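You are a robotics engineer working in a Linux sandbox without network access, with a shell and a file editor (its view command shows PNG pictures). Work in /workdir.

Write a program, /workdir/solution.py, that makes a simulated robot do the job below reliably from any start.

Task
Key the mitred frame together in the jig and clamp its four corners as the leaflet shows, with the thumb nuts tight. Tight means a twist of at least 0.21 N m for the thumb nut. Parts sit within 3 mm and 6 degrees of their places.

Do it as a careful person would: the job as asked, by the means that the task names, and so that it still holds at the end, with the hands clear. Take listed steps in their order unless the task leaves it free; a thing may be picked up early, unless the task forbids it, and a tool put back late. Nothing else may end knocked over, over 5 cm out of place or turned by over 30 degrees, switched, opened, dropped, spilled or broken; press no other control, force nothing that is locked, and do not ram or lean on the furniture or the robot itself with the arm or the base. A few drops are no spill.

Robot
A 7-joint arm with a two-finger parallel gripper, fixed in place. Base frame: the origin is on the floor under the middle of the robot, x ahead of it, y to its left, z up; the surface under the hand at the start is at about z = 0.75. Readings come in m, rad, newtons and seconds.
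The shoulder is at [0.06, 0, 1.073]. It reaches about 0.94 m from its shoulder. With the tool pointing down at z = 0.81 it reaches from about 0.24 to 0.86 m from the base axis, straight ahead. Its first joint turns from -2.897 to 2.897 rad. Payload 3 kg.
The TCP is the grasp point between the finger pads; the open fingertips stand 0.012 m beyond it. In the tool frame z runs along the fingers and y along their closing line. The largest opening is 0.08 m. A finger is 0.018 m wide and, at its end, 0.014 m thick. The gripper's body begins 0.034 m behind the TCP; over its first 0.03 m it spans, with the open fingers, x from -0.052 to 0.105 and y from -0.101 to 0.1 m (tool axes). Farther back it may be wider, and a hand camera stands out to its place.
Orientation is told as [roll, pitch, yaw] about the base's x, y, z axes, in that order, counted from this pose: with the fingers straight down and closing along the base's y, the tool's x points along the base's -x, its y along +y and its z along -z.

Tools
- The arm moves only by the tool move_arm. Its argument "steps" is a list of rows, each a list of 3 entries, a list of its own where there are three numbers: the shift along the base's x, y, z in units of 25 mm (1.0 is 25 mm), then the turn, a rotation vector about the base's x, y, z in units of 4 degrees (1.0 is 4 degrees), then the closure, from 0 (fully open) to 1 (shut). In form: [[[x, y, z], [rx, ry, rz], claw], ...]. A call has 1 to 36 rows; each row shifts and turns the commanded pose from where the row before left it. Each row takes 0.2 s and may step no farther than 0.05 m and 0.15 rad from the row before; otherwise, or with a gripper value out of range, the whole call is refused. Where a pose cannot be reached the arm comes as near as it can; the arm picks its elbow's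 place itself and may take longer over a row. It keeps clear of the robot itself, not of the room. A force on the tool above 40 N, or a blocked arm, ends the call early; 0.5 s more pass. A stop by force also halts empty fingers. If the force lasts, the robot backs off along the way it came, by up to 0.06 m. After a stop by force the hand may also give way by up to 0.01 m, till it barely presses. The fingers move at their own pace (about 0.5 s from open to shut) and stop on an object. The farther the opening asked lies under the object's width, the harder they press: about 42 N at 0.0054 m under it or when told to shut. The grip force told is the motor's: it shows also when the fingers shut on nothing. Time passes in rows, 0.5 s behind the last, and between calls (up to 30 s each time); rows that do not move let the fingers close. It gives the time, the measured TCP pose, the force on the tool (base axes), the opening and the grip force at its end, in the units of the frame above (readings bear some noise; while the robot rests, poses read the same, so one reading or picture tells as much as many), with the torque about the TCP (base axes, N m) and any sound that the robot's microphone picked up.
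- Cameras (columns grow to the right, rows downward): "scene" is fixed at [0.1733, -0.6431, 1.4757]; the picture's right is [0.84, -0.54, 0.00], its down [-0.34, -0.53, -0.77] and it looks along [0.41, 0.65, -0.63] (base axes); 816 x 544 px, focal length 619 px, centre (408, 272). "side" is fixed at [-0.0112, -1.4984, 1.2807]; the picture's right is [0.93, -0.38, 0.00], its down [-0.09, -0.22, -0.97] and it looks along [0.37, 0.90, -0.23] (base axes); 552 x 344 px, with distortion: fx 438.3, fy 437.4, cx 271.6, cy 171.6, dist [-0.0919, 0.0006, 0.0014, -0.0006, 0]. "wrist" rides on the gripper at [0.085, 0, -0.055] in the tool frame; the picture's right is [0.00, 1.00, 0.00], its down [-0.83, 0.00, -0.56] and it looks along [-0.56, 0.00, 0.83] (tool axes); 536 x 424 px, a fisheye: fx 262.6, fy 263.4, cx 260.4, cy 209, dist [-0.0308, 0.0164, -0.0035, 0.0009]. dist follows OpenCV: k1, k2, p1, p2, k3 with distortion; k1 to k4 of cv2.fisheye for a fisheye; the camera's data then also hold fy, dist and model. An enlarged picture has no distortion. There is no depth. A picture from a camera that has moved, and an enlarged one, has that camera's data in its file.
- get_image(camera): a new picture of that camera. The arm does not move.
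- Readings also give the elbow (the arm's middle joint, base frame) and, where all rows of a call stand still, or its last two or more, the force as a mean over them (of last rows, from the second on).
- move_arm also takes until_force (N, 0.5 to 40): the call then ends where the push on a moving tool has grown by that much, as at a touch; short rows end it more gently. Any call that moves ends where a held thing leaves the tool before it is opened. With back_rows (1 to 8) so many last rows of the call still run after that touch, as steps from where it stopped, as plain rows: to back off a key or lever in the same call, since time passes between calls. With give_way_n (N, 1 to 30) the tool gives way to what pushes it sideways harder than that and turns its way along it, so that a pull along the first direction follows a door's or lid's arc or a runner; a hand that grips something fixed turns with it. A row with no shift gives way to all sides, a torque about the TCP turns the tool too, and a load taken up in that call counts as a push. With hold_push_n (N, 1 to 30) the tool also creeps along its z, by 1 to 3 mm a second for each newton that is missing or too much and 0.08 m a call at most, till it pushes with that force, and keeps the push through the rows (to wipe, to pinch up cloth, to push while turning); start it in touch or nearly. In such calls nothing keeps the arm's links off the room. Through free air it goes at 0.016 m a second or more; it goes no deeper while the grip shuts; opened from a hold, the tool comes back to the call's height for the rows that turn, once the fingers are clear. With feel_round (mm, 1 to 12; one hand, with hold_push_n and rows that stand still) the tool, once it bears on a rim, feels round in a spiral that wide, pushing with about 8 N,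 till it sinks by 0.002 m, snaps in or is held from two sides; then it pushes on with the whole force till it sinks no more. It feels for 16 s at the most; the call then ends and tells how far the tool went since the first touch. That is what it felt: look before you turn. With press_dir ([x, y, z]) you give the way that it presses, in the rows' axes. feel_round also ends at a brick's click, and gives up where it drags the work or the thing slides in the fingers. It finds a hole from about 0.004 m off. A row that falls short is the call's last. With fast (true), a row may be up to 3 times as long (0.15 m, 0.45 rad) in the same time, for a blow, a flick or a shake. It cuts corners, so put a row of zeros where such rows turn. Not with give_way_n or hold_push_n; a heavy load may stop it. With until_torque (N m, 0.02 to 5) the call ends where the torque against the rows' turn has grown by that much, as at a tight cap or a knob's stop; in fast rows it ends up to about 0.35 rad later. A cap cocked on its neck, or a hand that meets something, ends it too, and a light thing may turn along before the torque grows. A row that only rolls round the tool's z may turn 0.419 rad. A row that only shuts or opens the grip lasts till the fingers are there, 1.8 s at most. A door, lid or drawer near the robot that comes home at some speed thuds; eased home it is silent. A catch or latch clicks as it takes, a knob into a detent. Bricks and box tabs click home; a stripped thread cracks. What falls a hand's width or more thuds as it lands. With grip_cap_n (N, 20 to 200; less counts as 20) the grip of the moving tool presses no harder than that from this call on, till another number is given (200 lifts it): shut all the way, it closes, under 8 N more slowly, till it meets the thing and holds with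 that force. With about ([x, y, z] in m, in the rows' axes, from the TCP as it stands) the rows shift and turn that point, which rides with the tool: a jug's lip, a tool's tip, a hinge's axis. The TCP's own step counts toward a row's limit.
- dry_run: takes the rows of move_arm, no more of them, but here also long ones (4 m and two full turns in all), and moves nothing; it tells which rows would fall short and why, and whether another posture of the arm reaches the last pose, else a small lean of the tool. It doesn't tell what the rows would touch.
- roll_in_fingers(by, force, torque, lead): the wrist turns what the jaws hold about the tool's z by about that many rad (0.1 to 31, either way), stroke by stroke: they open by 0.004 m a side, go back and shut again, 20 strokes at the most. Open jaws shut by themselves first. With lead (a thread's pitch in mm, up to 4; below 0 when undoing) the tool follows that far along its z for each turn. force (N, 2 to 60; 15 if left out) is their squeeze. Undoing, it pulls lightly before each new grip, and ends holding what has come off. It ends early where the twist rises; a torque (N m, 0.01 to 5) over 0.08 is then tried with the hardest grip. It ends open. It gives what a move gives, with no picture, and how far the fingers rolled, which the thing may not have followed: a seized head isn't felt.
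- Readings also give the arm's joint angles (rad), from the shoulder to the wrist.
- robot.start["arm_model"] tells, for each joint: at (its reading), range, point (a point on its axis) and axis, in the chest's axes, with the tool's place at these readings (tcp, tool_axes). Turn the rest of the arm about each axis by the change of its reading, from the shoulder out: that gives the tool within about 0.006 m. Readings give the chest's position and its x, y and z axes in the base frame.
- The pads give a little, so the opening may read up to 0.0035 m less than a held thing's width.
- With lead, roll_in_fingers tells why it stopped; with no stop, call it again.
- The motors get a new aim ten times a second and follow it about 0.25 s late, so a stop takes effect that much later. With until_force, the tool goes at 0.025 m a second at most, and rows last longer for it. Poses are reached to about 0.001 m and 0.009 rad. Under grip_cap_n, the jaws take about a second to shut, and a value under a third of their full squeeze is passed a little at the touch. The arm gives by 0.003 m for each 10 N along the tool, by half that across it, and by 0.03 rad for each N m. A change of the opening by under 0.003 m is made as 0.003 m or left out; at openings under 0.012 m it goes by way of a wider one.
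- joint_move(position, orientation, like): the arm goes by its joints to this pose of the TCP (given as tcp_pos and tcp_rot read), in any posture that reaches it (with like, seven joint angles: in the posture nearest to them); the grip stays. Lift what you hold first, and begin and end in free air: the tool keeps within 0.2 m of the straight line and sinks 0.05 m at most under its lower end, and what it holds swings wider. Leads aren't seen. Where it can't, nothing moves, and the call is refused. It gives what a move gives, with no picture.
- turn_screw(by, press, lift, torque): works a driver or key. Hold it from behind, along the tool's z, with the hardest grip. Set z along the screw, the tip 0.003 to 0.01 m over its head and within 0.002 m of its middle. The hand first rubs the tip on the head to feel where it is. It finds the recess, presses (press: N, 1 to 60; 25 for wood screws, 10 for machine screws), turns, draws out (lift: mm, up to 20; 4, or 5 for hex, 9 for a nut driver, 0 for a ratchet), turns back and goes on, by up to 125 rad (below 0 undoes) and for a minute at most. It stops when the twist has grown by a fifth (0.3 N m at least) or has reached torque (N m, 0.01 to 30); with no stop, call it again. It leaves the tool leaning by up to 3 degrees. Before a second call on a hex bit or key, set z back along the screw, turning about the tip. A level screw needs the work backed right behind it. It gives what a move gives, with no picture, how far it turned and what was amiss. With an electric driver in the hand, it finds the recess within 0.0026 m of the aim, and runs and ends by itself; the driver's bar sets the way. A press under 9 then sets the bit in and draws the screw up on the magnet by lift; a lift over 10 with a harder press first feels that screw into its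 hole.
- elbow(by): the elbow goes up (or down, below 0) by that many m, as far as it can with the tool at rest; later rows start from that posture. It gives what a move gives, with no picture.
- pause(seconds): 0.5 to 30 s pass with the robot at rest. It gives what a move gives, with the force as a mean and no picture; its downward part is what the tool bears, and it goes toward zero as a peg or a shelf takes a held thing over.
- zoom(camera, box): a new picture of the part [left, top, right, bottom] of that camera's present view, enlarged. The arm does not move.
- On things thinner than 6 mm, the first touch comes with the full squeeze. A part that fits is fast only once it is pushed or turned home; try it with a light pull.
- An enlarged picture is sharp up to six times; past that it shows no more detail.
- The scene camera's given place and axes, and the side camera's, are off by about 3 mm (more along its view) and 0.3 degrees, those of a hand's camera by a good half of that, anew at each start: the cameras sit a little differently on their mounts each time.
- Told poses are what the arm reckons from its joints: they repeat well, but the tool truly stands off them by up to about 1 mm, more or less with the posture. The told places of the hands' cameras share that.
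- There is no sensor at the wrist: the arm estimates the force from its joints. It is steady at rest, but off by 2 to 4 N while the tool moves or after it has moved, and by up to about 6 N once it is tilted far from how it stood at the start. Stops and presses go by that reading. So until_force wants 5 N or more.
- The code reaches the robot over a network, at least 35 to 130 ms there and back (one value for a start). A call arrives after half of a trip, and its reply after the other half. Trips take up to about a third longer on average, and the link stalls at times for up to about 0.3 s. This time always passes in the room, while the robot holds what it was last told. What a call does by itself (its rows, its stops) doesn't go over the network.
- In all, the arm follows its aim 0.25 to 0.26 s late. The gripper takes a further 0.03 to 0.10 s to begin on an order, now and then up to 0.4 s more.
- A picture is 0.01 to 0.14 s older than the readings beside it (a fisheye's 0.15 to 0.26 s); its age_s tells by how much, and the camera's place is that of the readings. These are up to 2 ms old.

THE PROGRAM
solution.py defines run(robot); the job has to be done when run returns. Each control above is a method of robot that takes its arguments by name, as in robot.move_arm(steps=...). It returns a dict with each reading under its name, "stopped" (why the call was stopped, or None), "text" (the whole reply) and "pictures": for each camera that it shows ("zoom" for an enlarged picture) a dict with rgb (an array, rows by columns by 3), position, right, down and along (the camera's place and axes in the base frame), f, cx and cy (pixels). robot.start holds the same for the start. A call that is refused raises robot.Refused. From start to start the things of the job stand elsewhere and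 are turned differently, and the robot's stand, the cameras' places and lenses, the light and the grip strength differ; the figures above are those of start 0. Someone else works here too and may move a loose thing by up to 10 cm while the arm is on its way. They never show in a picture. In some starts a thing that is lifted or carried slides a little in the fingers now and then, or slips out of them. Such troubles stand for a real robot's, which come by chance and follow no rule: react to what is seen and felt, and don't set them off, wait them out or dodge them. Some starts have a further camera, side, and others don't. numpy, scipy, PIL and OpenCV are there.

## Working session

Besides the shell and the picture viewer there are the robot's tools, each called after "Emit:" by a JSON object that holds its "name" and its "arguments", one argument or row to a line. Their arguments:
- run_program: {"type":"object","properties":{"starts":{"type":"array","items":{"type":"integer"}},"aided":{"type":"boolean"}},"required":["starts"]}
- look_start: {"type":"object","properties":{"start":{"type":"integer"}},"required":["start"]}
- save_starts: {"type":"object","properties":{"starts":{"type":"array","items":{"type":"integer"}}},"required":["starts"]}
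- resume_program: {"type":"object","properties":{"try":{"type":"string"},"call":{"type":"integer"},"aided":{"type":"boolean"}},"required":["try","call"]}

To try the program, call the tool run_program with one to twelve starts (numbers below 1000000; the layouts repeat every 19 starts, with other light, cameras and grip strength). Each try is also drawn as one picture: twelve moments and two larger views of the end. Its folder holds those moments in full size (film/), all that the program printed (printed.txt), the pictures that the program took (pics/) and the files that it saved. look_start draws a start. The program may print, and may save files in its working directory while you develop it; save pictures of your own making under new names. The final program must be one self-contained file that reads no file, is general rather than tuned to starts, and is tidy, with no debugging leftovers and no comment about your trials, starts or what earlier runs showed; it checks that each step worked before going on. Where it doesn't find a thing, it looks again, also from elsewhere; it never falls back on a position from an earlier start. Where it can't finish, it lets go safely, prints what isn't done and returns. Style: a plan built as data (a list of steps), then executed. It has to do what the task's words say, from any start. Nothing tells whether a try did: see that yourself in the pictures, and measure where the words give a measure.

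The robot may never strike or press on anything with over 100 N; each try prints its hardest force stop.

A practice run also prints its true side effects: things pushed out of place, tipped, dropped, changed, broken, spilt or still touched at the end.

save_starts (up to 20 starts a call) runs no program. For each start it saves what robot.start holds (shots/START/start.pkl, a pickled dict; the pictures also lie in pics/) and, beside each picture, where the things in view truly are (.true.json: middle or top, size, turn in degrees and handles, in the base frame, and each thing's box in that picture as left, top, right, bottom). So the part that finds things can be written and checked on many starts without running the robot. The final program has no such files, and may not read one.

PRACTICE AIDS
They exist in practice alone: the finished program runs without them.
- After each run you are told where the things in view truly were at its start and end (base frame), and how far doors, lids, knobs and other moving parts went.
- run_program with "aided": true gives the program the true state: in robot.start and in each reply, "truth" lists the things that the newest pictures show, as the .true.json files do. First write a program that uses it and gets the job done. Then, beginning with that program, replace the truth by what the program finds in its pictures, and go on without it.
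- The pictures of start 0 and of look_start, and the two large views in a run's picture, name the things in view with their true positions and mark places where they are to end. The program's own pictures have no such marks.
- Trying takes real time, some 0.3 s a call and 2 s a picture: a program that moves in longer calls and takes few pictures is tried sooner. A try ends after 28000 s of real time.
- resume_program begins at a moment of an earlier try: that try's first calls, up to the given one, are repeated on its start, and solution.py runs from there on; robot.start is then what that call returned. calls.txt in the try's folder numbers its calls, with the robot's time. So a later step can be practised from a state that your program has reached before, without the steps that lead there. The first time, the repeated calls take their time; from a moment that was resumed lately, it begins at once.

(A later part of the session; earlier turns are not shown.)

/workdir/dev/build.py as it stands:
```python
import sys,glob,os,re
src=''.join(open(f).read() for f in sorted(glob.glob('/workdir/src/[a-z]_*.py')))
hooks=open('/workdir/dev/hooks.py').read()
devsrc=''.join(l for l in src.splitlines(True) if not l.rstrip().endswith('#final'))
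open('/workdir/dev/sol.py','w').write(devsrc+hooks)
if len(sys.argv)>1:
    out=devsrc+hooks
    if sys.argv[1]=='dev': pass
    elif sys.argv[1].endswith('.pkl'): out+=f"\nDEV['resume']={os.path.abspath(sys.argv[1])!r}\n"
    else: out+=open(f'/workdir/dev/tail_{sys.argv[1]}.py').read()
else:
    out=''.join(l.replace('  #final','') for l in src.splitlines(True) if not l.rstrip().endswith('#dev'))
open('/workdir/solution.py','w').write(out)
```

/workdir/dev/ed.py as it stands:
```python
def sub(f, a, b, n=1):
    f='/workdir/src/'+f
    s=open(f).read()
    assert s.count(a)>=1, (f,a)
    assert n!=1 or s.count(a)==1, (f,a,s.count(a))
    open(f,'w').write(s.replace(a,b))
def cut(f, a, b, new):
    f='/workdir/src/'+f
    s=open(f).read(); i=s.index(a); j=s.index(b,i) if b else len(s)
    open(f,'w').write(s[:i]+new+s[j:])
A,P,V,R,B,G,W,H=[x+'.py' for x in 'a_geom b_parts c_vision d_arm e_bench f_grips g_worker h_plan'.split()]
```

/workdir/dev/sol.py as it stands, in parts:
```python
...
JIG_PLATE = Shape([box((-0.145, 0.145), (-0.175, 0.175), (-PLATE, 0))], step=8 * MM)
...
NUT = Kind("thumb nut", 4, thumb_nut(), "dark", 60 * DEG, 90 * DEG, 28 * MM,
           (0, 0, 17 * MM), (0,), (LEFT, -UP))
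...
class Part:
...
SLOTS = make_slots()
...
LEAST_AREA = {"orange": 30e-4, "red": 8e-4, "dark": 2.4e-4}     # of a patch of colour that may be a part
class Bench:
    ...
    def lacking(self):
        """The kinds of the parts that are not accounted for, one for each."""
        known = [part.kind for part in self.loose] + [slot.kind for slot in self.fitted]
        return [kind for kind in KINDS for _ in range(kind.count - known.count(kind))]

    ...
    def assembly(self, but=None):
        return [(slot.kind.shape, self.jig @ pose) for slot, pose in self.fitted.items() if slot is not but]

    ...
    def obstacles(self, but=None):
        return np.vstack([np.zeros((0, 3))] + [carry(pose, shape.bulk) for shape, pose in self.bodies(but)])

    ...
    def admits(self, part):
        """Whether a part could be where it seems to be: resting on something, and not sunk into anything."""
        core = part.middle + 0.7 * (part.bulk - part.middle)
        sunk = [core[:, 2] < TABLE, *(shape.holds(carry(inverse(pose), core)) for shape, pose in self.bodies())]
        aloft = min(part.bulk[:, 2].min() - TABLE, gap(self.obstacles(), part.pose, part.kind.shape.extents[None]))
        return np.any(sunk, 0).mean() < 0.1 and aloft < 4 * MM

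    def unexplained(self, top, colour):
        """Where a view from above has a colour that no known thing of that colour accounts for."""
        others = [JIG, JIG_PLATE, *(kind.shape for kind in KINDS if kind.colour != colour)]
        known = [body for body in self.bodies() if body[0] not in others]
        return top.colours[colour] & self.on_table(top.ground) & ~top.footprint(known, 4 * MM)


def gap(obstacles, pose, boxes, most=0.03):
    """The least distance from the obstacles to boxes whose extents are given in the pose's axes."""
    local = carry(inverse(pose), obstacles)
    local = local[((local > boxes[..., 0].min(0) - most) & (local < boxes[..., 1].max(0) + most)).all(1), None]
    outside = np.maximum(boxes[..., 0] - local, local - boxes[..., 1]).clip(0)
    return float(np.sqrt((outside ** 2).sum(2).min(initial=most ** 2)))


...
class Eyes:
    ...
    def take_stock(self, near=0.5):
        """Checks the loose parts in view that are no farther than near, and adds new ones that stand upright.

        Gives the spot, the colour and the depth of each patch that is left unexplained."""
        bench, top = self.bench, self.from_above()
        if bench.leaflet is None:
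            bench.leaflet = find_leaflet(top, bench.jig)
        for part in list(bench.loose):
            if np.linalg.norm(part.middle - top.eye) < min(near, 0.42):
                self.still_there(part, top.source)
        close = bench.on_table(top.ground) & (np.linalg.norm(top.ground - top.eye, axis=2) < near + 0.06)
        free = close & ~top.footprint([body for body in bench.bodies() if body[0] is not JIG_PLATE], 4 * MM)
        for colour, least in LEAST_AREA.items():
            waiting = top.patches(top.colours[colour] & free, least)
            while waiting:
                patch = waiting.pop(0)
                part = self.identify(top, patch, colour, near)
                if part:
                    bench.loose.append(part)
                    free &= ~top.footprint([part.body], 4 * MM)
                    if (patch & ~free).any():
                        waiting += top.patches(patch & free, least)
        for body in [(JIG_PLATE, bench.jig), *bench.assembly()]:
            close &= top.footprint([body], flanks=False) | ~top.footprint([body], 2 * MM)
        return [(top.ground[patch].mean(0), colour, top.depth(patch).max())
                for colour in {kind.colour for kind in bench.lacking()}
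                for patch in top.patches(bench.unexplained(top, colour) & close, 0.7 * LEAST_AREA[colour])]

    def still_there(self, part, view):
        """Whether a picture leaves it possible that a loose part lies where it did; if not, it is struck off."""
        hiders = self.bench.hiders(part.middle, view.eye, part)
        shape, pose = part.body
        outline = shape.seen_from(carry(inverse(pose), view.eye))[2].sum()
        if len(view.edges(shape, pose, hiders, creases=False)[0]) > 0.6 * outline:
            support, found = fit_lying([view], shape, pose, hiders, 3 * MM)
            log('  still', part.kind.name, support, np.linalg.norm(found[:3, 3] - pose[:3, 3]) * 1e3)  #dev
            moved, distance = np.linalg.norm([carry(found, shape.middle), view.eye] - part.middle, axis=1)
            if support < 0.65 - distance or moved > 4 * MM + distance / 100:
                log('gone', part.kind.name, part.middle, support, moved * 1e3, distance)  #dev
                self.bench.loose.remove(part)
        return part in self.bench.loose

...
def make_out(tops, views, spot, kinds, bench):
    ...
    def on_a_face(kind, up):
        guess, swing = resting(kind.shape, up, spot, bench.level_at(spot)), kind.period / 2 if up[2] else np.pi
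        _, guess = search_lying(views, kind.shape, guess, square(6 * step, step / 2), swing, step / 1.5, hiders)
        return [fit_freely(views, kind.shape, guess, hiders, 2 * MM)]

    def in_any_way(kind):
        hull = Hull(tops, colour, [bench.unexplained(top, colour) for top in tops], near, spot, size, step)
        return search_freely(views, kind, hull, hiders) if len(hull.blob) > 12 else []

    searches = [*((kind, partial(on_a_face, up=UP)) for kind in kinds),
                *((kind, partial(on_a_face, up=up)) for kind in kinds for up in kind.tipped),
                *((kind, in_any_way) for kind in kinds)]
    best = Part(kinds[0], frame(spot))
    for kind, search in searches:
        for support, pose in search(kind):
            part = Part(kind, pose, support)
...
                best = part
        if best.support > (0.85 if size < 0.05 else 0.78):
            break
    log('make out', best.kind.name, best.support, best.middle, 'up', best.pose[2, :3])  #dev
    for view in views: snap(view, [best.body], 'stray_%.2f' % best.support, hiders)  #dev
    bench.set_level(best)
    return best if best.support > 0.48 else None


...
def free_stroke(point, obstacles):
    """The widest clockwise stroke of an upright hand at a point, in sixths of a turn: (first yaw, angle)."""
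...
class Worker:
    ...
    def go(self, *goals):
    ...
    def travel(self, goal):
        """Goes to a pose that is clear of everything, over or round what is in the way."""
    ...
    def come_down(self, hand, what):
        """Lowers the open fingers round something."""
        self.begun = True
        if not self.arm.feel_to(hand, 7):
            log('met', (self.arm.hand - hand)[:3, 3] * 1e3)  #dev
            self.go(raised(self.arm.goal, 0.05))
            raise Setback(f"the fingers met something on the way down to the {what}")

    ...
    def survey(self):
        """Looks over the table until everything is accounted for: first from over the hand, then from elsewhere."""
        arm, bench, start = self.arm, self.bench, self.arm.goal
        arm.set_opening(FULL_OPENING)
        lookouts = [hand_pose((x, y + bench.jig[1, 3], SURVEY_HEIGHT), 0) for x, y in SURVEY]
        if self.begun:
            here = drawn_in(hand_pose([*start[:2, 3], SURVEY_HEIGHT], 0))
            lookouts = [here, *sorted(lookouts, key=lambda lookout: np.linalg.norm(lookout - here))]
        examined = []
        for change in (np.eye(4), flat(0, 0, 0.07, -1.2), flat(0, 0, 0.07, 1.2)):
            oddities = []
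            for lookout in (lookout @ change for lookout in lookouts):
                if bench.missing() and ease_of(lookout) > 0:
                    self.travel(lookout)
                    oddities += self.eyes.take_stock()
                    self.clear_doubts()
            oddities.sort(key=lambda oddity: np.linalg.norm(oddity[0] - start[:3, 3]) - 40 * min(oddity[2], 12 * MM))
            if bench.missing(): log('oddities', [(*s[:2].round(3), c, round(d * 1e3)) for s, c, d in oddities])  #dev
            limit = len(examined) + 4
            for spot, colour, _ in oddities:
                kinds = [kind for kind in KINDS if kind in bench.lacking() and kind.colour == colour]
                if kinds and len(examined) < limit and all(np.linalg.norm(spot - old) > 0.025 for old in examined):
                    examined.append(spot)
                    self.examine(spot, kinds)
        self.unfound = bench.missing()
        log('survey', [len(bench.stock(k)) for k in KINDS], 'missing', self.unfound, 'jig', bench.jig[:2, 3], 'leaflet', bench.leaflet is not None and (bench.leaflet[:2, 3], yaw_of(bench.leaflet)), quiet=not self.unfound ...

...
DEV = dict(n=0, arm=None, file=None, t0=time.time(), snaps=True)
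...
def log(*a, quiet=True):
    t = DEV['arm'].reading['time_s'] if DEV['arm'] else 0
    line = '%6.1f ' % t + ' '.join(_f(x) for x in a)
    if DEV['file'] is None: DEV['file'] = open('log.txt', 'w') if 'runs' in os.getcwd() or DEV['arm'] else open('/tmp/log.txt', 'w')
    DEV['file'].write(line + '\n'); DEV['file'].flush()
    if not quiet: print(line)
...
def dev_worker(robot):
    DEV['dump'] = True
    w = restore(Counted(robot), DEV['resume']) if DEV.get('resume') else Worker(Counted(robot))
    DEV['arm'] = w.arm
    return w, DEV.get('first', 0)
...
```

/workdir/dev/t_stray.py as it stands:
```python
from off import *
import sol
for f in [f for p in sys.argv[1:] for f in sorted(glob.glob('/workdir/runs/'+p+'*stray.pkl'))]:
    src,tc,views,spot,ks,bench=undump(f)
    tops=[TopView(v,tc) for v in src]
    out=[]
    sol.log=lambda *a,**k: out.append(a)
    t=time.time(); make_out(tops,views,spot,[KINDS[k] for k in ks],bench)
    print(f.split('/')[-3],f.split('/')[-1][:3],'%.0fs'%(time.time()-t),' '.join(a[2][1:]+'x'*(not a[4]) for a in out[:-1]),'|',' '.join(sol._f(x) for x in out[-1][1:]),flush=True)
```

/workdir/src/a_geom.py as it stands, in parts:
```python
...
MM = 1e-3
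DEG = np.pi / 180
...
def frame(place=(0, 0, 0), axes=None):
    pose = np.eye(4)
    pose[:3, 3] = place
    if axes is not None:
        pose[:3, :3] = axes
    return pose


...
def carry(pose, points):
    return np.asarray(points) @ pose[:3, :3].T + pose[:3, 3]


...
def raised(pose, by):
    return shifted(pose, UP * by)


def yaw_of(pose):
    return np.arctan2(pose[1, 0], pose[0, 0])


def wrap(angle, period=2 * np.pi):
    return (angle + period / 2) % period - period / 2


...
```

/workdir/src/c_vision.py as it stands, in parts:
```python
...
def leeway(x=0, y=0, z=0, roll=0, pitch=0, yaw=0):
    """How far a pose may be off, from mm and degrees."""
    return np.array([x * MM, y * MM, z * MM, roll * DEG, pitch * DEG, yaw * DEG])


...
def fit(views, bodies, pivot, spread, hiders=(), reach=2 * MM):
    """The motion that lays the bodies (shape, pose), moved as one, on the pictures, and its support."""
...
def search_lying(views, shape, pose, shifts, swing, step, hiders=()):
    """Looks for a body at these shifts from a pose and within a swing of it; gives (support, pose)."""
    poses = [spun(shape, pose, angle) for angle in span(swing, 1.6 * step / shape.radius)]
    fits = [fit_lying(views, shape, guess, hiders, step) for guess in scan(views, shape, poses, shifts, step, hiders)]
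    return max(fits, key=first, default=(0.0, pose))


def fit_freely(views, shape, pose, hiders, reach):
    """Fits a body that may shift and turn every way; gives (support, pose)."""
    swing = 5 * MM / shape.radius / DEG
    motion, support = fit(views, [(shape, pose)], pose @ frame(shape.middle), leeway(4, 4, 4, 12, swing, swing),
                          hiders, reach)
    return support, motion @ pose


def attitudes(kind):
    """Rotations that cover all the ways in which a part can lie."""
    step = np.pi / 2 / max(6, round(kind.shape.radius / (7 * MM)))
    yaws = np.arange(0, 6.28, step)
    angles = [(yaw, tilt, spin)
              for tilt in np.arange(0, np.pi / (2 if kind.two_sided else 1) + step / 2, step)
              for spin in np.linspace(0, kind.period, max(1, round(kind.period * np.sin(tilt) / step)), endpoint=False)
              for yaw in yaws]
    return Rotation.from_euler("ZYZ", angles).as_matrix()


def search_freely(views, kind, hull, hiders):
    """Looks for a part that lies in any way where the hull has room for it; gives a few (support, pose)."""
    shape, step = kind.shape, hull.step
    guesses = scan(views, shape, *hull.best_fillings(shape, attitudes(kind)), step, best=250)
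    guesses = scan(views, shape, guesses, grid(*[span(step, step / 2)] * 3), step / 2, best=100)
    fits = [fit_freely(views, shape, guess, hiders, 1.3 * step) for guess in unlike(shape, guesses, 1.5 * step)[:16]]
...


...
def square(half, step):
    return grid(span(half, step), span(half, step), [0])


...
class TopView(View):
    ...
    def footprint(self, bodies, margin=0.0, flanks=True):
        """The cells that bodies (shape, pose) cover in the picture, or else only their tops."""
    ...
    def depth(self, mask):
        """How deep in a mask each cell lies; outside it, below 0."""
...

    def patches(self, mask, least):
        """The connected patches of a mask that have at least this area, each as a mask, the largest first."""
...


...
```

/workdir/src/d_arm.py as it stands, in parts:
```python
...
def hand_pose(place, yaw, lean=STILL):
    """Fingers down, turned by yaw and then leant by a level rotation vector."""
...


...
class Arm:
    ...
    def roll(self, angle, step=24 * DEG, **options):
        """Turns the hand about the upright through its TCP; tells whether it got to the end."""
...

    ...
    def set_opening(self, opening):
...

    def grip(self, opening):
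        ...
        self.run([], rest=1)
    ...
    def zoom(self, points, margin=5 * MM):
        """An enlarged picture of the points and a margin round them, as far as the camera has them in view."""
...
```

View /workdir/viz/t1.png

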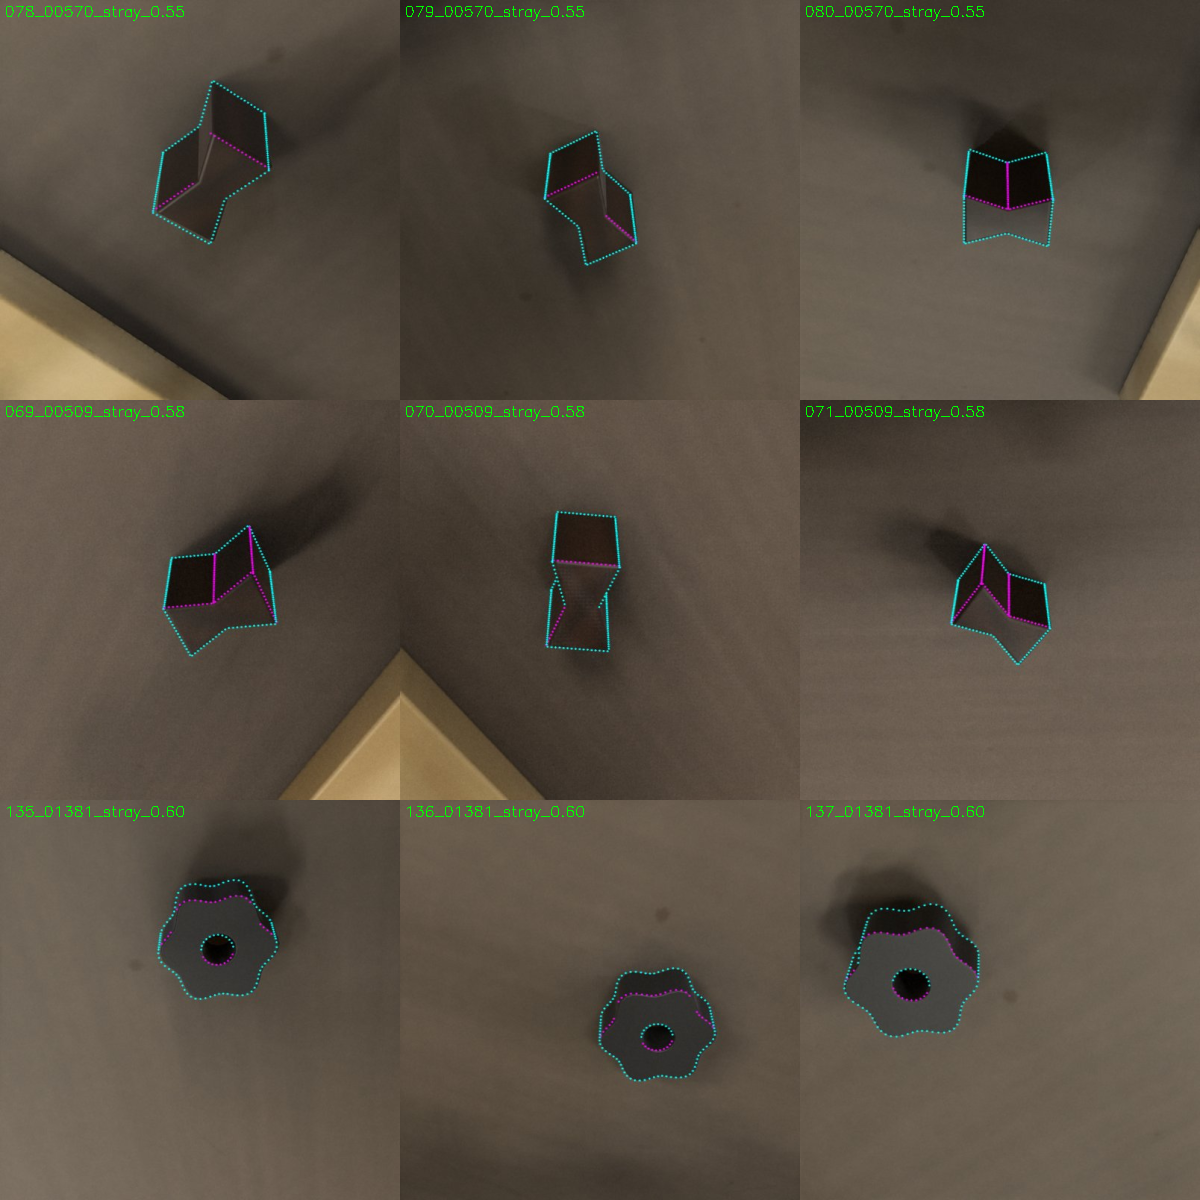

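```bash
cd /workdir && cat > /tmp/e7.py <<'EOF'
from ed import *
sub(V,'def attitudes(kind):','''def agreement(views, shape, pose, hiders):
    """The mean support of pictures taken in different postures, each allowed the little error of its own."""
    pivot = frame(carry(pose, shape.middle))
    return np.mean([fit([view], [(shape, pose)], pivot, leeway(0.4, 0.4, 0.4), hiders, 1.3 * MM)[1] for view in views])


def attitudes(kind):''')
sub(V,'''    """Looks for a part that lies in any way where the hull has room for it; gives a few (support, pose)."""''','''    """The likeliest poses of a part that lies in any way where the hull has room for it."""''')
sub(V,'''    return [fit_freely(views, shape, pose, hiders, 2 * MM) for _, pose in sorted(fits, key=first, reverse=True)[:4]]''','''    return [pose for _, pose in sorted(fits, key=first, reverse=True)[:4]]''')
sub(B,'''        _, guess = search_lying(views, kind.shape, guess, square(6 * step, step / 2), swing, step / 1.5, hiders)
        return [fit_freely(views, kind.shape, guess, hiders, 2 * MM)]
''','''        return search_lying(views, kind.shape, guess, square(6 * step, step / 2), swing, step / 1.5, hiders)[1:]
''')
sub(B,'''        for support, pose in search(kind):
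            part = Part(kind, pose, support)
            log('  option', kind.name, '%.2f' % support, pose[2, :3], bench.admits(part))  #dev
            if support > best.support and bench.admits(part):
''','''        for guess in search(kind):
            _, pose = fit_freely(views, kind.shape, guess, hiders, 2 * MM)
            part = Part(kind, pose, agreement(views, kind.shape, pose, hiders))
            log('  option', kind.name, '%.2f' % part.support, pose[2, :3], bench.admits(part))  #dev
            if part.support > best.support and bench.admits(part):
''')
sub(B,"support < 0.65 - distance or moved","support < min(0.27, 0.6 - distance) or moved")
sub(B,'''        """Checks the loose parts in view that are no farther than near, and adds new ones that stand upright.

        Gives the spot, the colour and the depth of each patch that is left unexplained."""''','''        """Checks the loose parts in view, as far as near, and adds new ones that stand upright; gives the view."""''')
cut(B,'''        for body in [(JIG_PLATE, bench.jig), *bench.assembly()]:''','''    def still_there(''','''        return top

''')
sub(B,'''def gap(obstacles, pose''','''    def oddities(self, top):
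        """The patches in a view that may be lacking parts, each as (spot, colour, depth)."""
        clear = np.linalg.norm(top.ground - top.eye, axis=2) < 0.56
        for body in [(JIG_PLATE, self.jig), *self.assembly()]:
            clear &= top.footprint([body], flanks=False) | ~top.footprint([body], 2 * MM)
        return [(top.ground[patch].mean(0), colour, top.depth(patch).max())
                for colour in {kind.colour for kind in self.lacking()}
                for patch in top.patches(self.unexplained(top, colour) & clear, 0.7 * LEAST_AREA[colour])]


def gap(obstacles, pose''')
s=open('/workdir/src/'+B).read().replace('4 * MM)\n\n\n    def oddities','4 * MM)\n\n    def oddities'); open('/workdir/src/'+B,'w').write(s)
sub(W,'''            oddities = []
''','''            tops = []
''')
sub(W,"oddities += self.eyes.take_stock()","tops.append(self.eyes.take_stock())")
sub(W,'''            oddities.sort(key''','''            oddities = [oddity for top in tops for oddity in bench.oddities(top)]
            oddities.sort(key''')
EOF
dev/py /tmp/e7.py && python3 dev/build.py dev && sed -i "s/print(f.split.*/print(f.split('\/')[-3][1:].replace('_start','s'),f.split('\/')[-1][:3],'%.0fs'%(time.time()-t),out[-1][1][:5],'%.2f'%out[-1][2],sol._f(out[-1][3].round(3)),'2nd %.2f'%max([0]+[float(a[2]) for a in out[:-1] if a[4] and abs(abs(a[3][2])-abs(out[-1][5][2]))>0.1]),flush=True)/" dev/t_stray.py
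dev/py dev/t_stray.py '022_start8/dumps/*' '019_start7/dumps/*' > /tmp/new1.txt &  dev/py dev/t_stray.py '025_start1[235]/dumps/*' '020_start3/dumps/00[3-9]' '020_start3/dumps/01[0-2]' > /tmp/new2.txt; wait; cat /tmp/new1.txt /tmp/new2.txt | paste - - | cut -c1-170
```

```text
22s8 001 18s long  0.87 [0.639,0.027,0.784] 2nd 0.45	22s8 002 3s long  0.88 [0.4,0.109,0.76] 2nd 0.00
22s8 003 2s butte 0.92 [0.493,-0.042,0.758] 2nd 0.23	22s8 004 12s butte 0.18 [0.511,-0.183,0.761] 2nd 0.00
22s8 005 14s butte 0.26 [0.414,-0.172,0.77] 2nd 0.21	22s8 006 13s butte 0.00 [0.429,-0.049,0.779] 2nd 0.00
22s8 007 13s butte 0.00 [0.543,-0.22,0.779] 2nd 0.00	22s8 008 13s butte 0.23 [0.703,-0.028,0.801] 2nd 0.00
22s8 009 11s butte 0.87 [0.493,-0.042,0.758] 2nd 0.00	22s8 010 1s butte 0.91 [0.611,-0.189,0.765] 2nd 0.00
22s8 011 1s butte 0.86 [0.626,-0.154,0.759] 2nd 0.25	22s8 012 1s butte 0.94 [0.643,-0.222,0.765] 2nd 0.00
22s8 013 1s butte 0.96 [0.429,0.056,0.765] 2nd 0.00	22s8 014 12s butte 0.85 [0.615,-0.186,0.758] 2nd 0.18
22s8 015 1s butte 0.87 [0.604,-0.186,0.758] 2nd 0.26	22s8 016 1s butte 0.93 [0.583,-0.194,0.765] 2nd 0.00
22s8 017 21s hold- 0.96 [0.537,-0.142,0.778] 2nd 0.23	22s8 018 1s hold- 0.96 [0.55,-0.221,0.766] 2nd 0.00
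22s8 019 7s hold- 0.96 [0.577,-0.296,0.765] 2nd 0.32	22s8 020 6s hold- 0.97 [0.599,-0.297,0.782] 2nd 0.16
22s8 021 1s hold- 0.96 [0.611,-0.276,0.765] 2nd 0.00	22s8 022 1s thumb 0.94 [0.697,-0.16,0.76] 2nd 0.00
22s8 023 13s thumb 0.94 [0.648,-0.003,0.784] 2nd 0.00	22s8 024 1s thumb 0.85 [0.606,-0.193,0.765] 2nd 0.20
22s8 025 1s thumb 0.90 [0.606,-0.193,0.764] 2nd 0.20	22s8 026 12s thumb 0.00 [0.706,-0.135,0.775] 2nd 0.00
22s8 027 1s thumb 0.90 [0.606,-0.193,0.764] 2nd 0.19	22s8 028 10s thumb 0.32 [0.772,-0.024,0.807] 2nd 0.00
22s8 029 12s thumb 0.00 [0.65,-0.028,0.775] 2nd 0.00	22s8 030 1s thumb 0.92 [0.606,-0.193,0.764] 2nd 0.20
22s8 031 12s thumb 0.83 [0.606,-0.193,0.764] 2nd 0.30	22s8 032 12s thumb 0.13 [0.729,-0.035,0.807] 2nd 0.00
22s8 033 10s thumb 0.29 [0.818,-0.,0.775] 2nd 0.00	22s8 034 1s thumb 0.12 [1.061,-0.102,0.76] 2nd 0.11
22s8 035 10s thumb 0.20 [0.79,-0.057,0.786] 2nd 0.00	22s8 036 11s thumb 0.18 [0.642,0.235,0.76] 2nd 0.07
22s8 037 9s thumb 0.17 [0.831,0.055,0.763] 2nd 0.10	19s7 001 11s butte 0.23 [0.754,0.233,0.76] 2nd 0.00
19s7 002 11s butte 0.31 [0.792,0.234,0.76] 2nd 0.00	19s7 003 12s butte 0.29 [0.686,0.235,0.763] 2nd 0.17
19s7 004 9s butte 0.33 [0.764,0.234,0.775] 2nd 0.32	19s7 005 10s butte 0.30 [0.818,0.234,0.76] 2nd 0.00
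19s7 006 1s butte 0.86 [0.764,0.328,0.758] 2nd 0.30	25s12 001 6s short 0.00 [0.632,0.381,0.774] 2nd 0.00
25s12 002 5s short 0.00 [0.566,0.38,0.774] 2nd 0.00	25s12 003 17s short 0.00 [0.647,0.458,0.774] 2nd 0.00
25s12 004 21s short 0.21 [0.576,0.518,0.81] 2nd 0.00	25s12 005 2s short 0.79 [0.46,0.513,0.759] 2nd 0.00
25s12 006 1s butte 0.86 [0.431,0.06,0.764] 2nd 0.00	25s12 007 13s butte 0.82 [0.459,0.091,0.765] 2nd 0.28
25s12 008 13s butte 0.85 [0.871,-0.224,0.764] 2nd 0.31	25s12 009 1s butte 0.86 [0.871,-0.224,0.764] 2nd 0.00
25s12 010 1s butte 0.86 [0.871,-0.224,0.764] 2nd 0.00	25s12 011 1s butte 0.86 [0.641,-0.179,0.764] 2nd 0.00
25s12 013 1s hold- 0.93 [0.55,-0.239,0.765] 2nd 0.00	25s12 014 1s thumb 0.86 [0.767,-0.183,0.763] 2nd 0.20
25s12 015 12s thumb 0.98 [0.77,0.015,0.807] 2nd 0.00	25s12 018 1s thumb 0.88 [0.767,-0.183,0.764] 2nd 0.16
25s12 019 12s thumb 0.96 [0.77,0.014,0.807] 2nd 0.00	25s12 021 1s thumb 0.89 [0.767,-0.183,0.763] 2nd 0.17
25s12 022 11s thumb 0.27 [0.715,0.096,0.793] 2nd 0.24	25s12 023 8s thumb 0.28 [0.773,0.064,0.782] 2nd 0.00
25s12 024 10s thumb 0.19 [0.651,0.285,0.792] 2nd 0.19	25s12 025 12s thumb 0.21 [0.819,0.046,0.78] 2nd 0.20
25s12 026 12s thumb 0.16 [0.621,0.339,0.768] 2nd 0.08	25s12 027 12s thumb 0.96 [0.771,0.014,0.807] 2nd 0.00
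25s13 001 11s butte 0.83 [0.875,-0.371,0.765] 2nd 0.34	25s13 002 1s butte 0.93 [0.581,-0.372,0.764] 2nd 0.00
25s13 003 1s hold- 0.91 [0.647,-0.258,0.765] 2nd 0.00	25s15 001 4s long  0.81 [0.592,0.05,0.781] 2nd 0.00
25s15 002 21s long  0.77 [0.37,0.171,0.759] 2nd 0.45	25s15 003 21s long  0.79 [0.374,0.165,0.76] 2nd 0.43
25s15 004 2s short 0.87 [0.519,0.428,0.76] 2nd 0.00	25s15 005 2s short 0.86 [0.521,0.441,0.76] 2nd 0.00
25s15 006 9s butte 0.75 [0.61,0.292,0.765] 2nd 0.27	25s15 007 1s hold- 0.94 [0.612,-0.31,0.765] 2nd 0.00
25s15 008 1s thumb 0.94 [0.879,-0.283,0.764] 2nd 0.29	25s15 009 0s thumb 0.92 [0.648,-0.233,0.76] 2nd 0.00
20s3 003 3s long  0.82 [0.401,0.171,0.759] 2nd 0.00	20s3 004 8s butte 0.24 [0.57,0.16,0.78] 2nd 0.23
20s3 005 17s short 0.75 [0.631,0.383,0.773] 2nd 0.28	20s3 006 17s short 0.77 [0.63,0.383,0.772] 2nd 0.29
20s3 007 18s short 0.79 [0.63,0.383,0.772] 2nd 0.31	20s3 008 16s short 0.77 [0.631,0.383,0.772] 2nd 0.31
20s3 009 0s thumb 0.93 [0.655,-0.363,0.758] 2nd 0.00	20s3 010 11s butte 0.69 [0.712,-0.227,0.762] 2nd 0.25
20s3 011 1s thumb 0.98 [0.887,-0.275,0.758] 2nd 0.00	20s3 012 1s butte 0.94 [0.75,-0.379,0.762] 2nd 0.00
```

```bash
cd /workdir && cat > /tmp/e8.py <<'EOF'
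from ed import *
sub(B,"if best.support > (0.85 if size < 0.05 else 0.78):","if best.support > (0.75 if best.kind.two_sided else 0.85):")
EOF
dev/py /tmp/e8.py && python3 dev/build.py dev && cp -r src /tmp/src_bak5
```

```text
(no output)
```

Emit:
{"name": "run_program", "arguments": {
  "starts": [31,35,38,20,23,28]
}}

```text
start 31: the program ran to its end; ended at 1240 s after 799 calls; force stops 0; side effects: none; picture: runs/029_start31/film.png
truly, at the start (base frame, m): long mitred moulding middle [0.609, 0.381, 0.759], turned -179.0 degrees; short mitred moulding middle [0.579, 0.529, 0.759], turned -14.0 degrees; long mitred moulding middle [0.609, 0.453, 0.759], turned 0.0 degrees; short mitred moulding middle [0.628, 0.665, 0.759], turned -130.0 degrees; butterfly key middle [0.779, -0.058, 0.764], turned -139.0 degrees; corner hold-down middle [0.517, -0.091, 0.765], turned 158.0 degrees; butterfly key middle [0.872, -0.225, 0.764], turned 24.0 degrees; corner hold-down middle [0.543, -0.228, 0.765], turned -160.0 degrees; butterfly key middle [0.475, -0.232, 0.764], turned -155.0 degrees; corner hold-down middle [0.661, -0.292, 0.765], turned -42.0 degrees; butterfly key middle [0.842, 0.046, 0.764], turned 178.0 degrees; corner hold-down middle [0.51, -0.331, 0.765], turned -123.0 degrees; thumb nut middle [0.384, -0.19, 0.759], turned 108.0 degrees; thumb nut middle [0.686, -0.116, 0.759], turned -61.0 degrees; thumb nut middle [0.738, -0.203, 0.759], turned -83.0 degrees; thumb nut middle [0.597, -0.127, 0.759], turned -59.0 degrees
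truly, at the end (base frame, m): long mitred moulding middle [0.737, 0.15, 0.777], turned 90.0 degrees; short mitred moulding middle [0.665, 0.252, 0.777], turned -180.0 degrees; long mitred moulding middle [0.593, 0.149, 0.777], turned -90.0 degrees; short mitred moulding middle [0.665, 0.047, 0.777], turned 0.0 degrees; butterfly key middle [0.737, 0.252, 0.782], turned -45.0 degrees; corner hold-down middle [0.764, 0.021, 0.783], turned 135.0 degrees; butterfly key middle [0.593, 0.047, 0.782], turned -45.0 degrees; corner hold-down middle [0.566, 0.278, 0.783], turned -45.0 degrees; butterfly key middle [0.737, 0.048, 0.782], turned -135.0 degrees; corner hold-down middle [0.566, 0.02, 0.783], turned 45.0 degrees; butterfly key middle [0.592, 0.251, 0.782], turned 45.0 degrees; corner hold-down middle [0.764, 0.279, 0.783], turned -135.0 degrees; thumb nut middle [0.559, 0.014, 0.807], turned -89.0 degrees; thumb nut middle [0.771, 0.014, 0.807], turned 94.0 degrees; thumb nut middle [0.771, 0.286, 0.807], turned 52.0 degrees; thumb nut middle [0.559, 0.286, 0.807], turned 118.0 degrees
fit the far left hold-down: the hold-down slipped out of the fingers
Done.

start 35: the program ran to its end; ended at 1153 s after 781 calls; force stops 0; side effects: none; picture: runs/029_start35/film.png
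truly, at the start (base frame, m): long mitred moulding middle [0.622, 0.367, 0.759], turned -177.0 degrees; short mitred moulding middle [0.664, 0.528, 0.759], turned 16.0 degrees; long mitred moulding middle [0.693, 0.437, 0.759], turned 0.0 degrees; short mitred moulding middle [0.558, 0.646, 0.759], turned 155.0 degrees; butterfly key middle [0.849, 0.067, 0.764], turned -83.0 degrees; corner hold-down middle [0.687, -0.349, 0.765], turned -52.0 degrees; butterfly key middle [0.565, -0.077, 0.764], turned 79.0 degrees; corner hold-down middle [0.715, -0.122, 0.765], turned 127.0 degrees; butterfly key middle [0.713, -0.282, 0.764], turned -76.0 degrees; corner hold-down middle [0.414, -0.199, 0.765], turned 44.0 degrees; butterfly key middle [0.486, -0.093, 0.764], turned -56.0 degrees; corner hold-down middle [0.829, -0.148, 0.765], turned 28.0 degrees; thumb nut middle [0.54, -0.216, 0.759], turned 177.0 degrees; thumb nut middle [0.315, 0.059, 0.759], turned 135.0 degrees; thumb nut middle [0.459, -0.037, 0.759], turned -98.0 degrees; thumb nut middle [0.787, -0.063, 0.759], turned -37.0 degrees
truly, at the end (base frame, m): long mitred moulding middle [0.593, 0.15, 0.777], turned -90.0 degrees; short mitred moulding middle [0.665, 0.252, 0.777], turned 180.0 degrees; long mitred moulding middle [0.737, 0.15, 0.777], turned 90.0 degrees; short mitred moulding middle [0.666, 0.048, 0.777], turned 0.0 degrees; butterfly key middle [0.594, 0.049, 0.782], turned -45.0 degrees; corner hold-down middle [0.566, 0.28, 0.783], turned -45.0 degrees; butterfly key middle [0.737, 0.252, 0.782], turned 135.0 degrees; corner hold-down middle [0.765, 0.279, 0.783], turned -135.0 degrees; butterfly key middle [0.737, 0.048, 0.782], turned 45.0 degrees; corner hold-down middle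 [0.567, 0.021, 0.783], turned 45.0 degrees; butterfly key middle [0.593, 0.252, 0.782], turned -135.0 degrees; corner hold-down middle [0.765, 0.021, 0.783], turned 135.0 degrees; thumb nut middle [0.559, 0.286, 0.807], turned 4.0 degrees; thumb nut middle [0.559, 0.014, 0.807], turned -63.0 degrees; thumb nut middle [0.771, 0.014, 0.807], turned 35.0 degrees; thumb nut middle [0.771, 0.286, 0.807], turned 56.0 degrees
Done.

start 38: the program ran to its end; ended at 1086 s after 706 calls; force stops 0; side effects: none; picture: runs/029_start38/film.png
truly, at the start (base frame, m): long mitred moulding middle [0.689, 0.378, 0.759], turned -178.0 degrees; short mitred moulding middle [0.674, 0.509, 0.759], turned -1.0 degrees; long mitred moulding middle [0.53, 0.446, 0.759], turned 0.0 degrees; short mitred moulding middle [0.542, 0.643, 0.759], turned -60.0 degrees; butterfly key middle [0.785, -0.172, 0.764], turned -18.0 degrees; corner hold-down middle [0.466, 0.05, 0.765], turned 53.0 degrees; butterfly key middle [0.694, -0.059, 0.764], turned -19.0 degrees; corner hold-down middle [0.632, -0.181, 0.765], turned -99.0 degrees; butterfly key middle [0.617, -0.291, 0.764], turned 16.0 degrees; corner hold-down middle [0.825, -0.299, 0.765], turned 36.0 degrees; butterfly key middle [0.566, -0.36, 0.764], turned -126.0 degrees; corner hold-down middle [0.365, -0.149, 0.765], turned 28.0 degrees; thumb nut middle [0.689, -0.278, 0.759], turned 9.0 degrees; thumb nut middle [0.714, -0.143, 0.759], turned 171.0 degrees; thumb nut middle [0.545, -0.077, 0.759], turned 111.0 degrees; thumb nut middle [0.476, -0.19, 0.759], turned 15.0 degrees
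truly, at the end (base frame, m): long mitred moulding middle [0.737, 0.149, 0.777], turned 90.0 degrees; short mitred moulding middle [0.665, 0.252, 0.777], turned -180.0 degrees; long mitred moulding middle [0.593, 0.149, 0.777], turned -90.0 degrees; short mitred moulding middle [0.665, 0.047, 0.777], turned 0.0 degrees; butterfly key middle [0.737, 0.252, 0.782], turned -46.0 degrees; corner hold-down middle [0.765, 0.021, 0.783], turned 135.0 degrees; butterfly key middle [0.738, 0.048, 0.782], turned 46.0 degrees; corner hold-down middle [0.764, 0.279, 0.783], turned -135.0 degrees; butterfly key middle [0.593, 0.251, 0.782], turned -134.0 degrees; corner hold-down middle [0.566, 0.021, 0.783], turned 45.0 degrees; butterfly key middle [0.593, 0.047, 0.782], turned -44.0 degrees; corner hold-down middle [0.566, 0.28, 0.783], turned -45.0 degrees; thumb nut middle [0.771, 0.014, 0.807], turned 143.0 degrees; thumb nut middle [0.771, 0.286, 0.807], turned -7.0 degrees; thumb nut middle [0.559, 0.286, 0.807], turned -121.0 degrees; thumb nut middle [0.559, 0.014, 0.807], turned 145.0 degrees
Done.

start 20: the program ran to its end; ended at 1150 s after 761 calls; force stops 0; side effects: none; picture: runs/029_start20/film.png
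truly, at the start (base frame, m): long mitred moulding middle [0.712, 0.22, 0.759], turned -2.0 degrees; short mitred moulding middle [0.656, 0.408, 0.759], turned 1.0 degrees; long mitred moulding middle [0.702, 0.279, 0.759], turned 1.0 degrees; short mitred moulding middle [0.684, 0.524, 0.759], turned -2.0 degrees; butterfly key middle [0.62, -0.351, 0.764], turned 71.0 degrees; corner hold-down middle [0.781, -0.235, 0.765], turned -118.0 degrees; butterfly key middle [0.807, -0.364, 0.764], turned 13.0 degrees; corner hold-down middle [0.551, -0.381, 0.765], turned 15.0 degrees; butterfly key middle [0.473, -0.133, 0.764], turned -162.0 degrees; corner hold-down middle [0.676, -0.457, 0.765], turned -131.0 degrees; butterfly key middle [0.657, -0.22, 0.764], turned 177.0 degrees; corner hold-down middle [0.357, -0.109, 0.765], turned -168.0 degrees; thumb nut middle [0.591, -0.247, 0.759], turned -154.0 degrees; thumb nut middle [0.494, -0.226, 0.759], turned -16.0 degrees; thumb nut middle [0.671, -0.267, 0.759], turned -132.0 degrees; thumb nut middle [0.747, -0.384, 0.759], turned -173.0 degrees
truly, at the end (base frame, m): long mitred moulding middle [0.737, 0.0, 0.777], turned 90.0 degrees; short mitred moulding middle [0.665, 0.102, 0.777], turned 180.0 degrees; long mitred moulding middle [0.593, 0.0, 0.777], turned -90.0 degrees; short mitred moulding middle [0.665, -0.102, 0.777], turned 0.0 degrees; butterfly key middle [0.736, -0.101, 0.782], turned 45.0 degrees; corner hold-down middle [0.764, 0.13, 0.783], turned -135.0 degrees; butterfly key middle [0.593, -0.103, 0.782], turned 136.0 degrees; corner hold-down middle [0.566, 0.129, 0.783], turned -45.0 degrees; butterfly key middle [0.592, 0.102, 0.782], turned 45.0 degrees; corner hold-down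 middle [0.765, -0.129, 0.783], turned 135.0 degrees; butterfly key middle [0.737, 0.102, 0.782], turned -45.0 degrees; corner hold-down middle [0.566, -0.129, 0.783], turned 45.0 degrees; thumb nut middle [0.771, -0.136, 0.807], turned -103.0 degrees; thumb nut middle [0.559, 0.136, 0.807], turned 110.0 degrees; thumb nut middle [0.771, 0.136, 0.807], turned 38.0 degrees; thumb nut middle [0.559, -0.136, 0.807], turned -42.0 degrees
fit the far right butterfly key: the butterfly key is not where it was
Done.

start 23: the program ran to its end; ended at 1218 s after 798 calls; force stops 0; side effects: none; picture: runs/029_start23/film.png
truly, at the start (base frame, m): long mitred moulding middle [0.537, 0.258, 0.759], turned 180.0 degrees; short mitred moulding middle [0.665, 0.41, 0.759], turned 0.0 degrees; long mitred moulding middle [0.603, 0.345, 0.759], turned 5.0 degrees; short mitred moulding middle [0.61, 0.549, 0.759], turned 67.0 degrees; butterfly key middle [0.652, -0.307, 0.764], turned -126.0 degrees; corner hold-down middle [0.763, -0.44, 0.765], turned -24.0 degrees; butterfly key middle [0.626, -0.379, 0.764], turned -13.0 degrees; corner hold-down middle [0.556, -0.235, 0.765], turned -134.0 degrees; butterfly key middle [0.87, -0.234, 0.764], turned 7.0 degrees; corner hold-down middle [0.433, 0.031, 0.765], turned 87.0 degrees; butterfly key middle [0.785, -0.248, 0.764], turned 164.0 degrees; corner hold-down middle [0.329, -0.212, 0.765], turned 38.0 degrees; thumb nut middle [0.466, -0.145, 0.759], turned -37.0 degrees; thumb nut middle [0.685, -0.19, 0.759], turned 86.0 degrees; thumb nut middle [0.563, -0.32, 0.759], turned 175.0 degrees; thumb nut middle [0.447, -0.248, 0.759], turned -173.0 degrees
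truly, at the end (base frame, m): long mitred moulding middle [0.593, 0.05, 0.777], turned -90.0 degrees; short mitred moulding middle [0.665, -0.052, 0.777], turned 0.0 degrees; long mitred moulding middle [0.737, 0.05, 0.777], turned 90.0 degrees; short mitred moulding middle [0.666, 0.152, 0.777], turned 180.0 degrees; butterfly key middle [0.736, -0.053, 0.782], turned -135.0 degrees; corner hold-down middle [0.566, -0.079, 0.783], turned 45.0 degrees; butterfly key middle [0.594, 0.153, 0.782], turned -135.0 degrees; corner hold-down middle [0.765, 0.179, 0.783], turned -135.0 degrees; butterfly key middle [0.593, -0.052, 0.782], turned 135.0 degrees; corner hold-down middle [0.566, 0.18, 0.783], turned -45.0 degrees; butterfly key middle [0.737, 0.152, 0.782], turned 135.0 degrees; corner hold-down middle [0.764, -0.079, 0.783], turned 135.0 degrees; thumb nut middle [0.771, -0.086, 0.807], turned 71.0 degrees; thumb nut middle [0.771, 0.186, 0.807], turned -76.0 degrees; thumb nut middle [0.559, -0.086, 0.807], turned -43.0 degrees; thumb nut middle [0.559, 0.186, 0.807], turned -9.0 degrees
fit the far right hold-down: the hold-down slipped out of the fingers
screw on the near left thumb nut: the thumb nut slipped out of the fingers
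Done.

start 28: the program ran to its end; ended at 1372 s after 804 calls; force stops 0; side effects: none; picture: runs/029_start28/film.png
truly, at the start (base frame, m): long mitred moulding middle [0.58, 0.224, 0.759], turned -162.0 degrees; short mitred moulding middle [0.63, 0.541, 0.759], turned 149.0 degrees; long mitred moulding middle [0.511, 0.351, 0.759], turned -174.0 degrees; short mitred moulding middle [0.78, 0.354, 0.759], turned 154.0 degrees; butterfly key middle [0.829, -0.181, 0.764], turned 162.0 degrees; corner hold-down middle [0.606, -0.489, 0.765], turned -159.0 degrees; butterfly key middle [0.438, -0.209, 0.764], turned 73.0 degrees; corner hold-down middle [0.777, -0.469, 0.765], turned -4.0 degrees; butterfly key middle [0.805, -0.261, 0.764], turned 173.0 degrees; corner hold-down middle [0.415, -0.308, 0.765], turned 84.0 degrees; butterfly key middle [0.828, -0.222, 0.764], turned -1.0 degrees; corner hold-down middle [0.825, -0.382, 0.765], turned 127.0 degrees; thumb nut middle [0.544, -0.249, 0.759], turned -104.0 degrees; thumb nut middle [0.375, -0.101, 0.759], turned -140.0 degrees; thumb nut middle [0.603, -0.235, 0.759], turned 146.0 degrees; thumb nut middle [0.689, -0.359, 0.759], turned -3.0 degrees
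truly, at the end (base frame, m): long mitred moulding middle [0.593, 0.0, 0.777], turned -90.0 degrees; short mitred moulding middle [0.665, 0.102, 0.777], turned 180.0 degrees; long mitred moulding middle [0.737, 0.0, 0.777], turned 90.0 degrees; short mitred moulding middle [0.664, -0.102, 0.777], turned 0.0 degrees; butterfly key middle [0.593, 0.103, 0.782], turned 45.0 degrees; corner hold-down middle [0.765, 0.129, 0.783], turned -135.0 degrees; butterfly key middle [0.738, 0.102, 0.782], turned 135.0 degrees; corner hold-down middle [0.566, -0.13, 0.783], turned 45.0 degrees; butterfly key middle [0.736, -0.102, 0.782], turned -135.0 degrees; corner hold-down middle [0.765, -0.129, 0.783], turned 135.0 degrees; butterfly key middle [0.593, -0.102, 0.782], turned 135.0 degrees; corner hold-down middle [0.566, 0.129, 0.783], turned -45.0 degrees; thumb nut middle [0.559, 0.136, 0.807], turned -18.0 degrees; thumb nut middle [0.771, -0.136, 0.807], turned 1.0 degrees; thumb nut middle [0.559, -0.136, 0.807], turned 178.0 degrees; thumb nut middle [0.771, 0.136, 0.807], turned 158.0 degrees
fit the far long moulding: the long moulding slipped out of the fingers
Done.
```

```bash
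cd /workdir; for r in runs/029_*; do echo $r $(grep -h "picked" $r/log.txt | head -1 | awk '{print $NF}') $(grep -h " tight \[" $r/log.txt | awk '{print $3,$4}' | sed 's/0\././g' | tr '\n' ' '); done; grep -h -E "tight way|STOPPED|short \[|met |dragged|gone" runs/029_*/log.txt | grep -v "left the tool" | cut -c1-150; for r in runs/029_*; do grep -h "survey" $r/log.txt | awk '{printf "%s ",$1}'; echo; done; grep -h " check " runs/029_*/log.txt | sed 's/.*part //' | awk '{print $1}' | sort -n | head -5 | tr '\n' ' '; grep -h " held " runs/029_*/log.txt | awk '{print $3}' | sort -n | head -8 | tr '\n' ' '; grep -h " pin " runs/029_*/log.txt | sed 's/ \[.*//' | awk '{print $NF}' | sort -n | head -5 | tr '\n' ' '
```

```text
runs/029_start20 22.800 [.06,.13,.16,.28] 2.100 [.3,.29,.37,.34] .600 [.29,.31,.37,.39] .000 [.09,.32,.35,.45] .300
runs/029_start23 44.200 [.13,.41,.17,.55] .000 [.,.14,.46,.47] .000 [-.1,.12,.57,.47] .000 [.27,.24,.5,.72] .000
runs/029_start28 26.800 [.37,.28,.1,.5] .800 [.11,.41,.49,.26] .500 [.37,.2,.23,.12] .800 [-.05,.35,.34,.45] .000
runs/029_start31 32.600 [.27,.13,.46,.46] .000 [.08,.47,.27,.54] .000 [.34,.32,.26,.52] .000 [.15,.26,.54,.62] .300
runs/029_start35 29.200 [.,.45,.4,.5] .000 [.3,.28,.32,.56] .000 [.,.24,.31,.53] .000 [.17,.4,.34,.32] .000
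runs/029_start38 36.400 [.19,.31,.22,.53] .200 [-.32,.51,.61,.72] .200 [.15,.44,.34,.32] .000 [.32,.21,.31,.67] .000
 208.0 gone butterfly key [0.4736,-0.1344,0.7644] 0.066 2.333 0.132
 374.9 tight way -1 [0.4057,0.0296,0.8857] ((2.962849489018042), array([0.00230023, 0.00126094, 0.        ])) 0.020 [0.3255,-0.2164,0.8319] ((0.661290
60.1 226.3 
47.1 374.9 881.1 
68.8 116.9 
45.7 438.0 
47.2 
54.0 
0.72 0.73 0.73 0.74 0.75 far far far far far far far far 0.788 0.851 0.853 0.872 0.872 
```

```bash
cd /workdir && cat > dev/tail_probe.py <<'EOF'

import json
DEV.update(json.load(open('/workdir/dev/conf.json')))
def run(robot):
    w, _ = dev_worker(robot); a, b = w.arm, w.bench
    def yaw(slot, home):
        w.travel(raised(home, 0.045))
        pose = b.jig @ b.fitted[slot]
        s, f = search_lying([a.zoom(carry(pose, NUT.shape.corners), 8 * MM)], NUT.shape, pose, square(3 * MM, MM), NUT.period / 2, MM)
        return f
    for slot in SLOTS[-4:]:
        stud = carry(b.jig @ slot.place, NUT.grip_at)
        y, stroke = free_stroke(stud, b.obstacles(but=slot))
        a.set_opening(0.048)
        f = yaw(slot, hand_pose(stud, y - stroke / 2))
        y = y - stroke / 2 + wrap(yaw_of(f) - y + stroke / 2, 60 * DEG)
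        home = hand_pose(carry(f, NUT.grip_at), y)
        f0 = yaw(slot, home); home = hand_pose(carry(f0, NUT.grip_at), y)
        out = []
        for n in (3, 6, 9, 14):
            w.go(raised(home, 0.035)); w.come_down(home, 'nut'); a.grip(0); w0 = a.opening; t = []
            for _ in range(n):
                a.roll(-DEG); t.append(a.twist)
            wide = a.opening - w0
            a.grip(0.048); w.go(raised(a.goal, 0.045))
            f1 = yaw(slot, home)
            out.append('%d deg: twist %.2f prise %.1f nut %.1f' % (n, np.mean(t[-3:]), wide * 1e3, -wrap(yaw_of(f1) - yaw_of(f0), 60 * DEG) / DEG))
        print(slot.name, ' | '.join(out))
EOF
ck=$(ls runs/029_start20/ck | sort -n | tail -1); echo $ck; echo "{\"resume\":\"/workdir/runs/029_start20/ck/$ck\",\"limit\":3000}" > dev/conf.json; python3 dev/build.py probe; ls runs/029_start28/ck | sort -n | tail -1; tail -8 runs/029_start20/calls.txt | cut -c1-100
```

```text
757.pkl
800.pkl
754 1141.0 s move_arm
755 1142.6 s move_arm
756 1142.6 s get_image
757 1142.7 s zoom
758 1144.1 s move_arm
759 1149.4 s move_arm
760 1150.4 s move_arm
761 1150.4 s get_image
```

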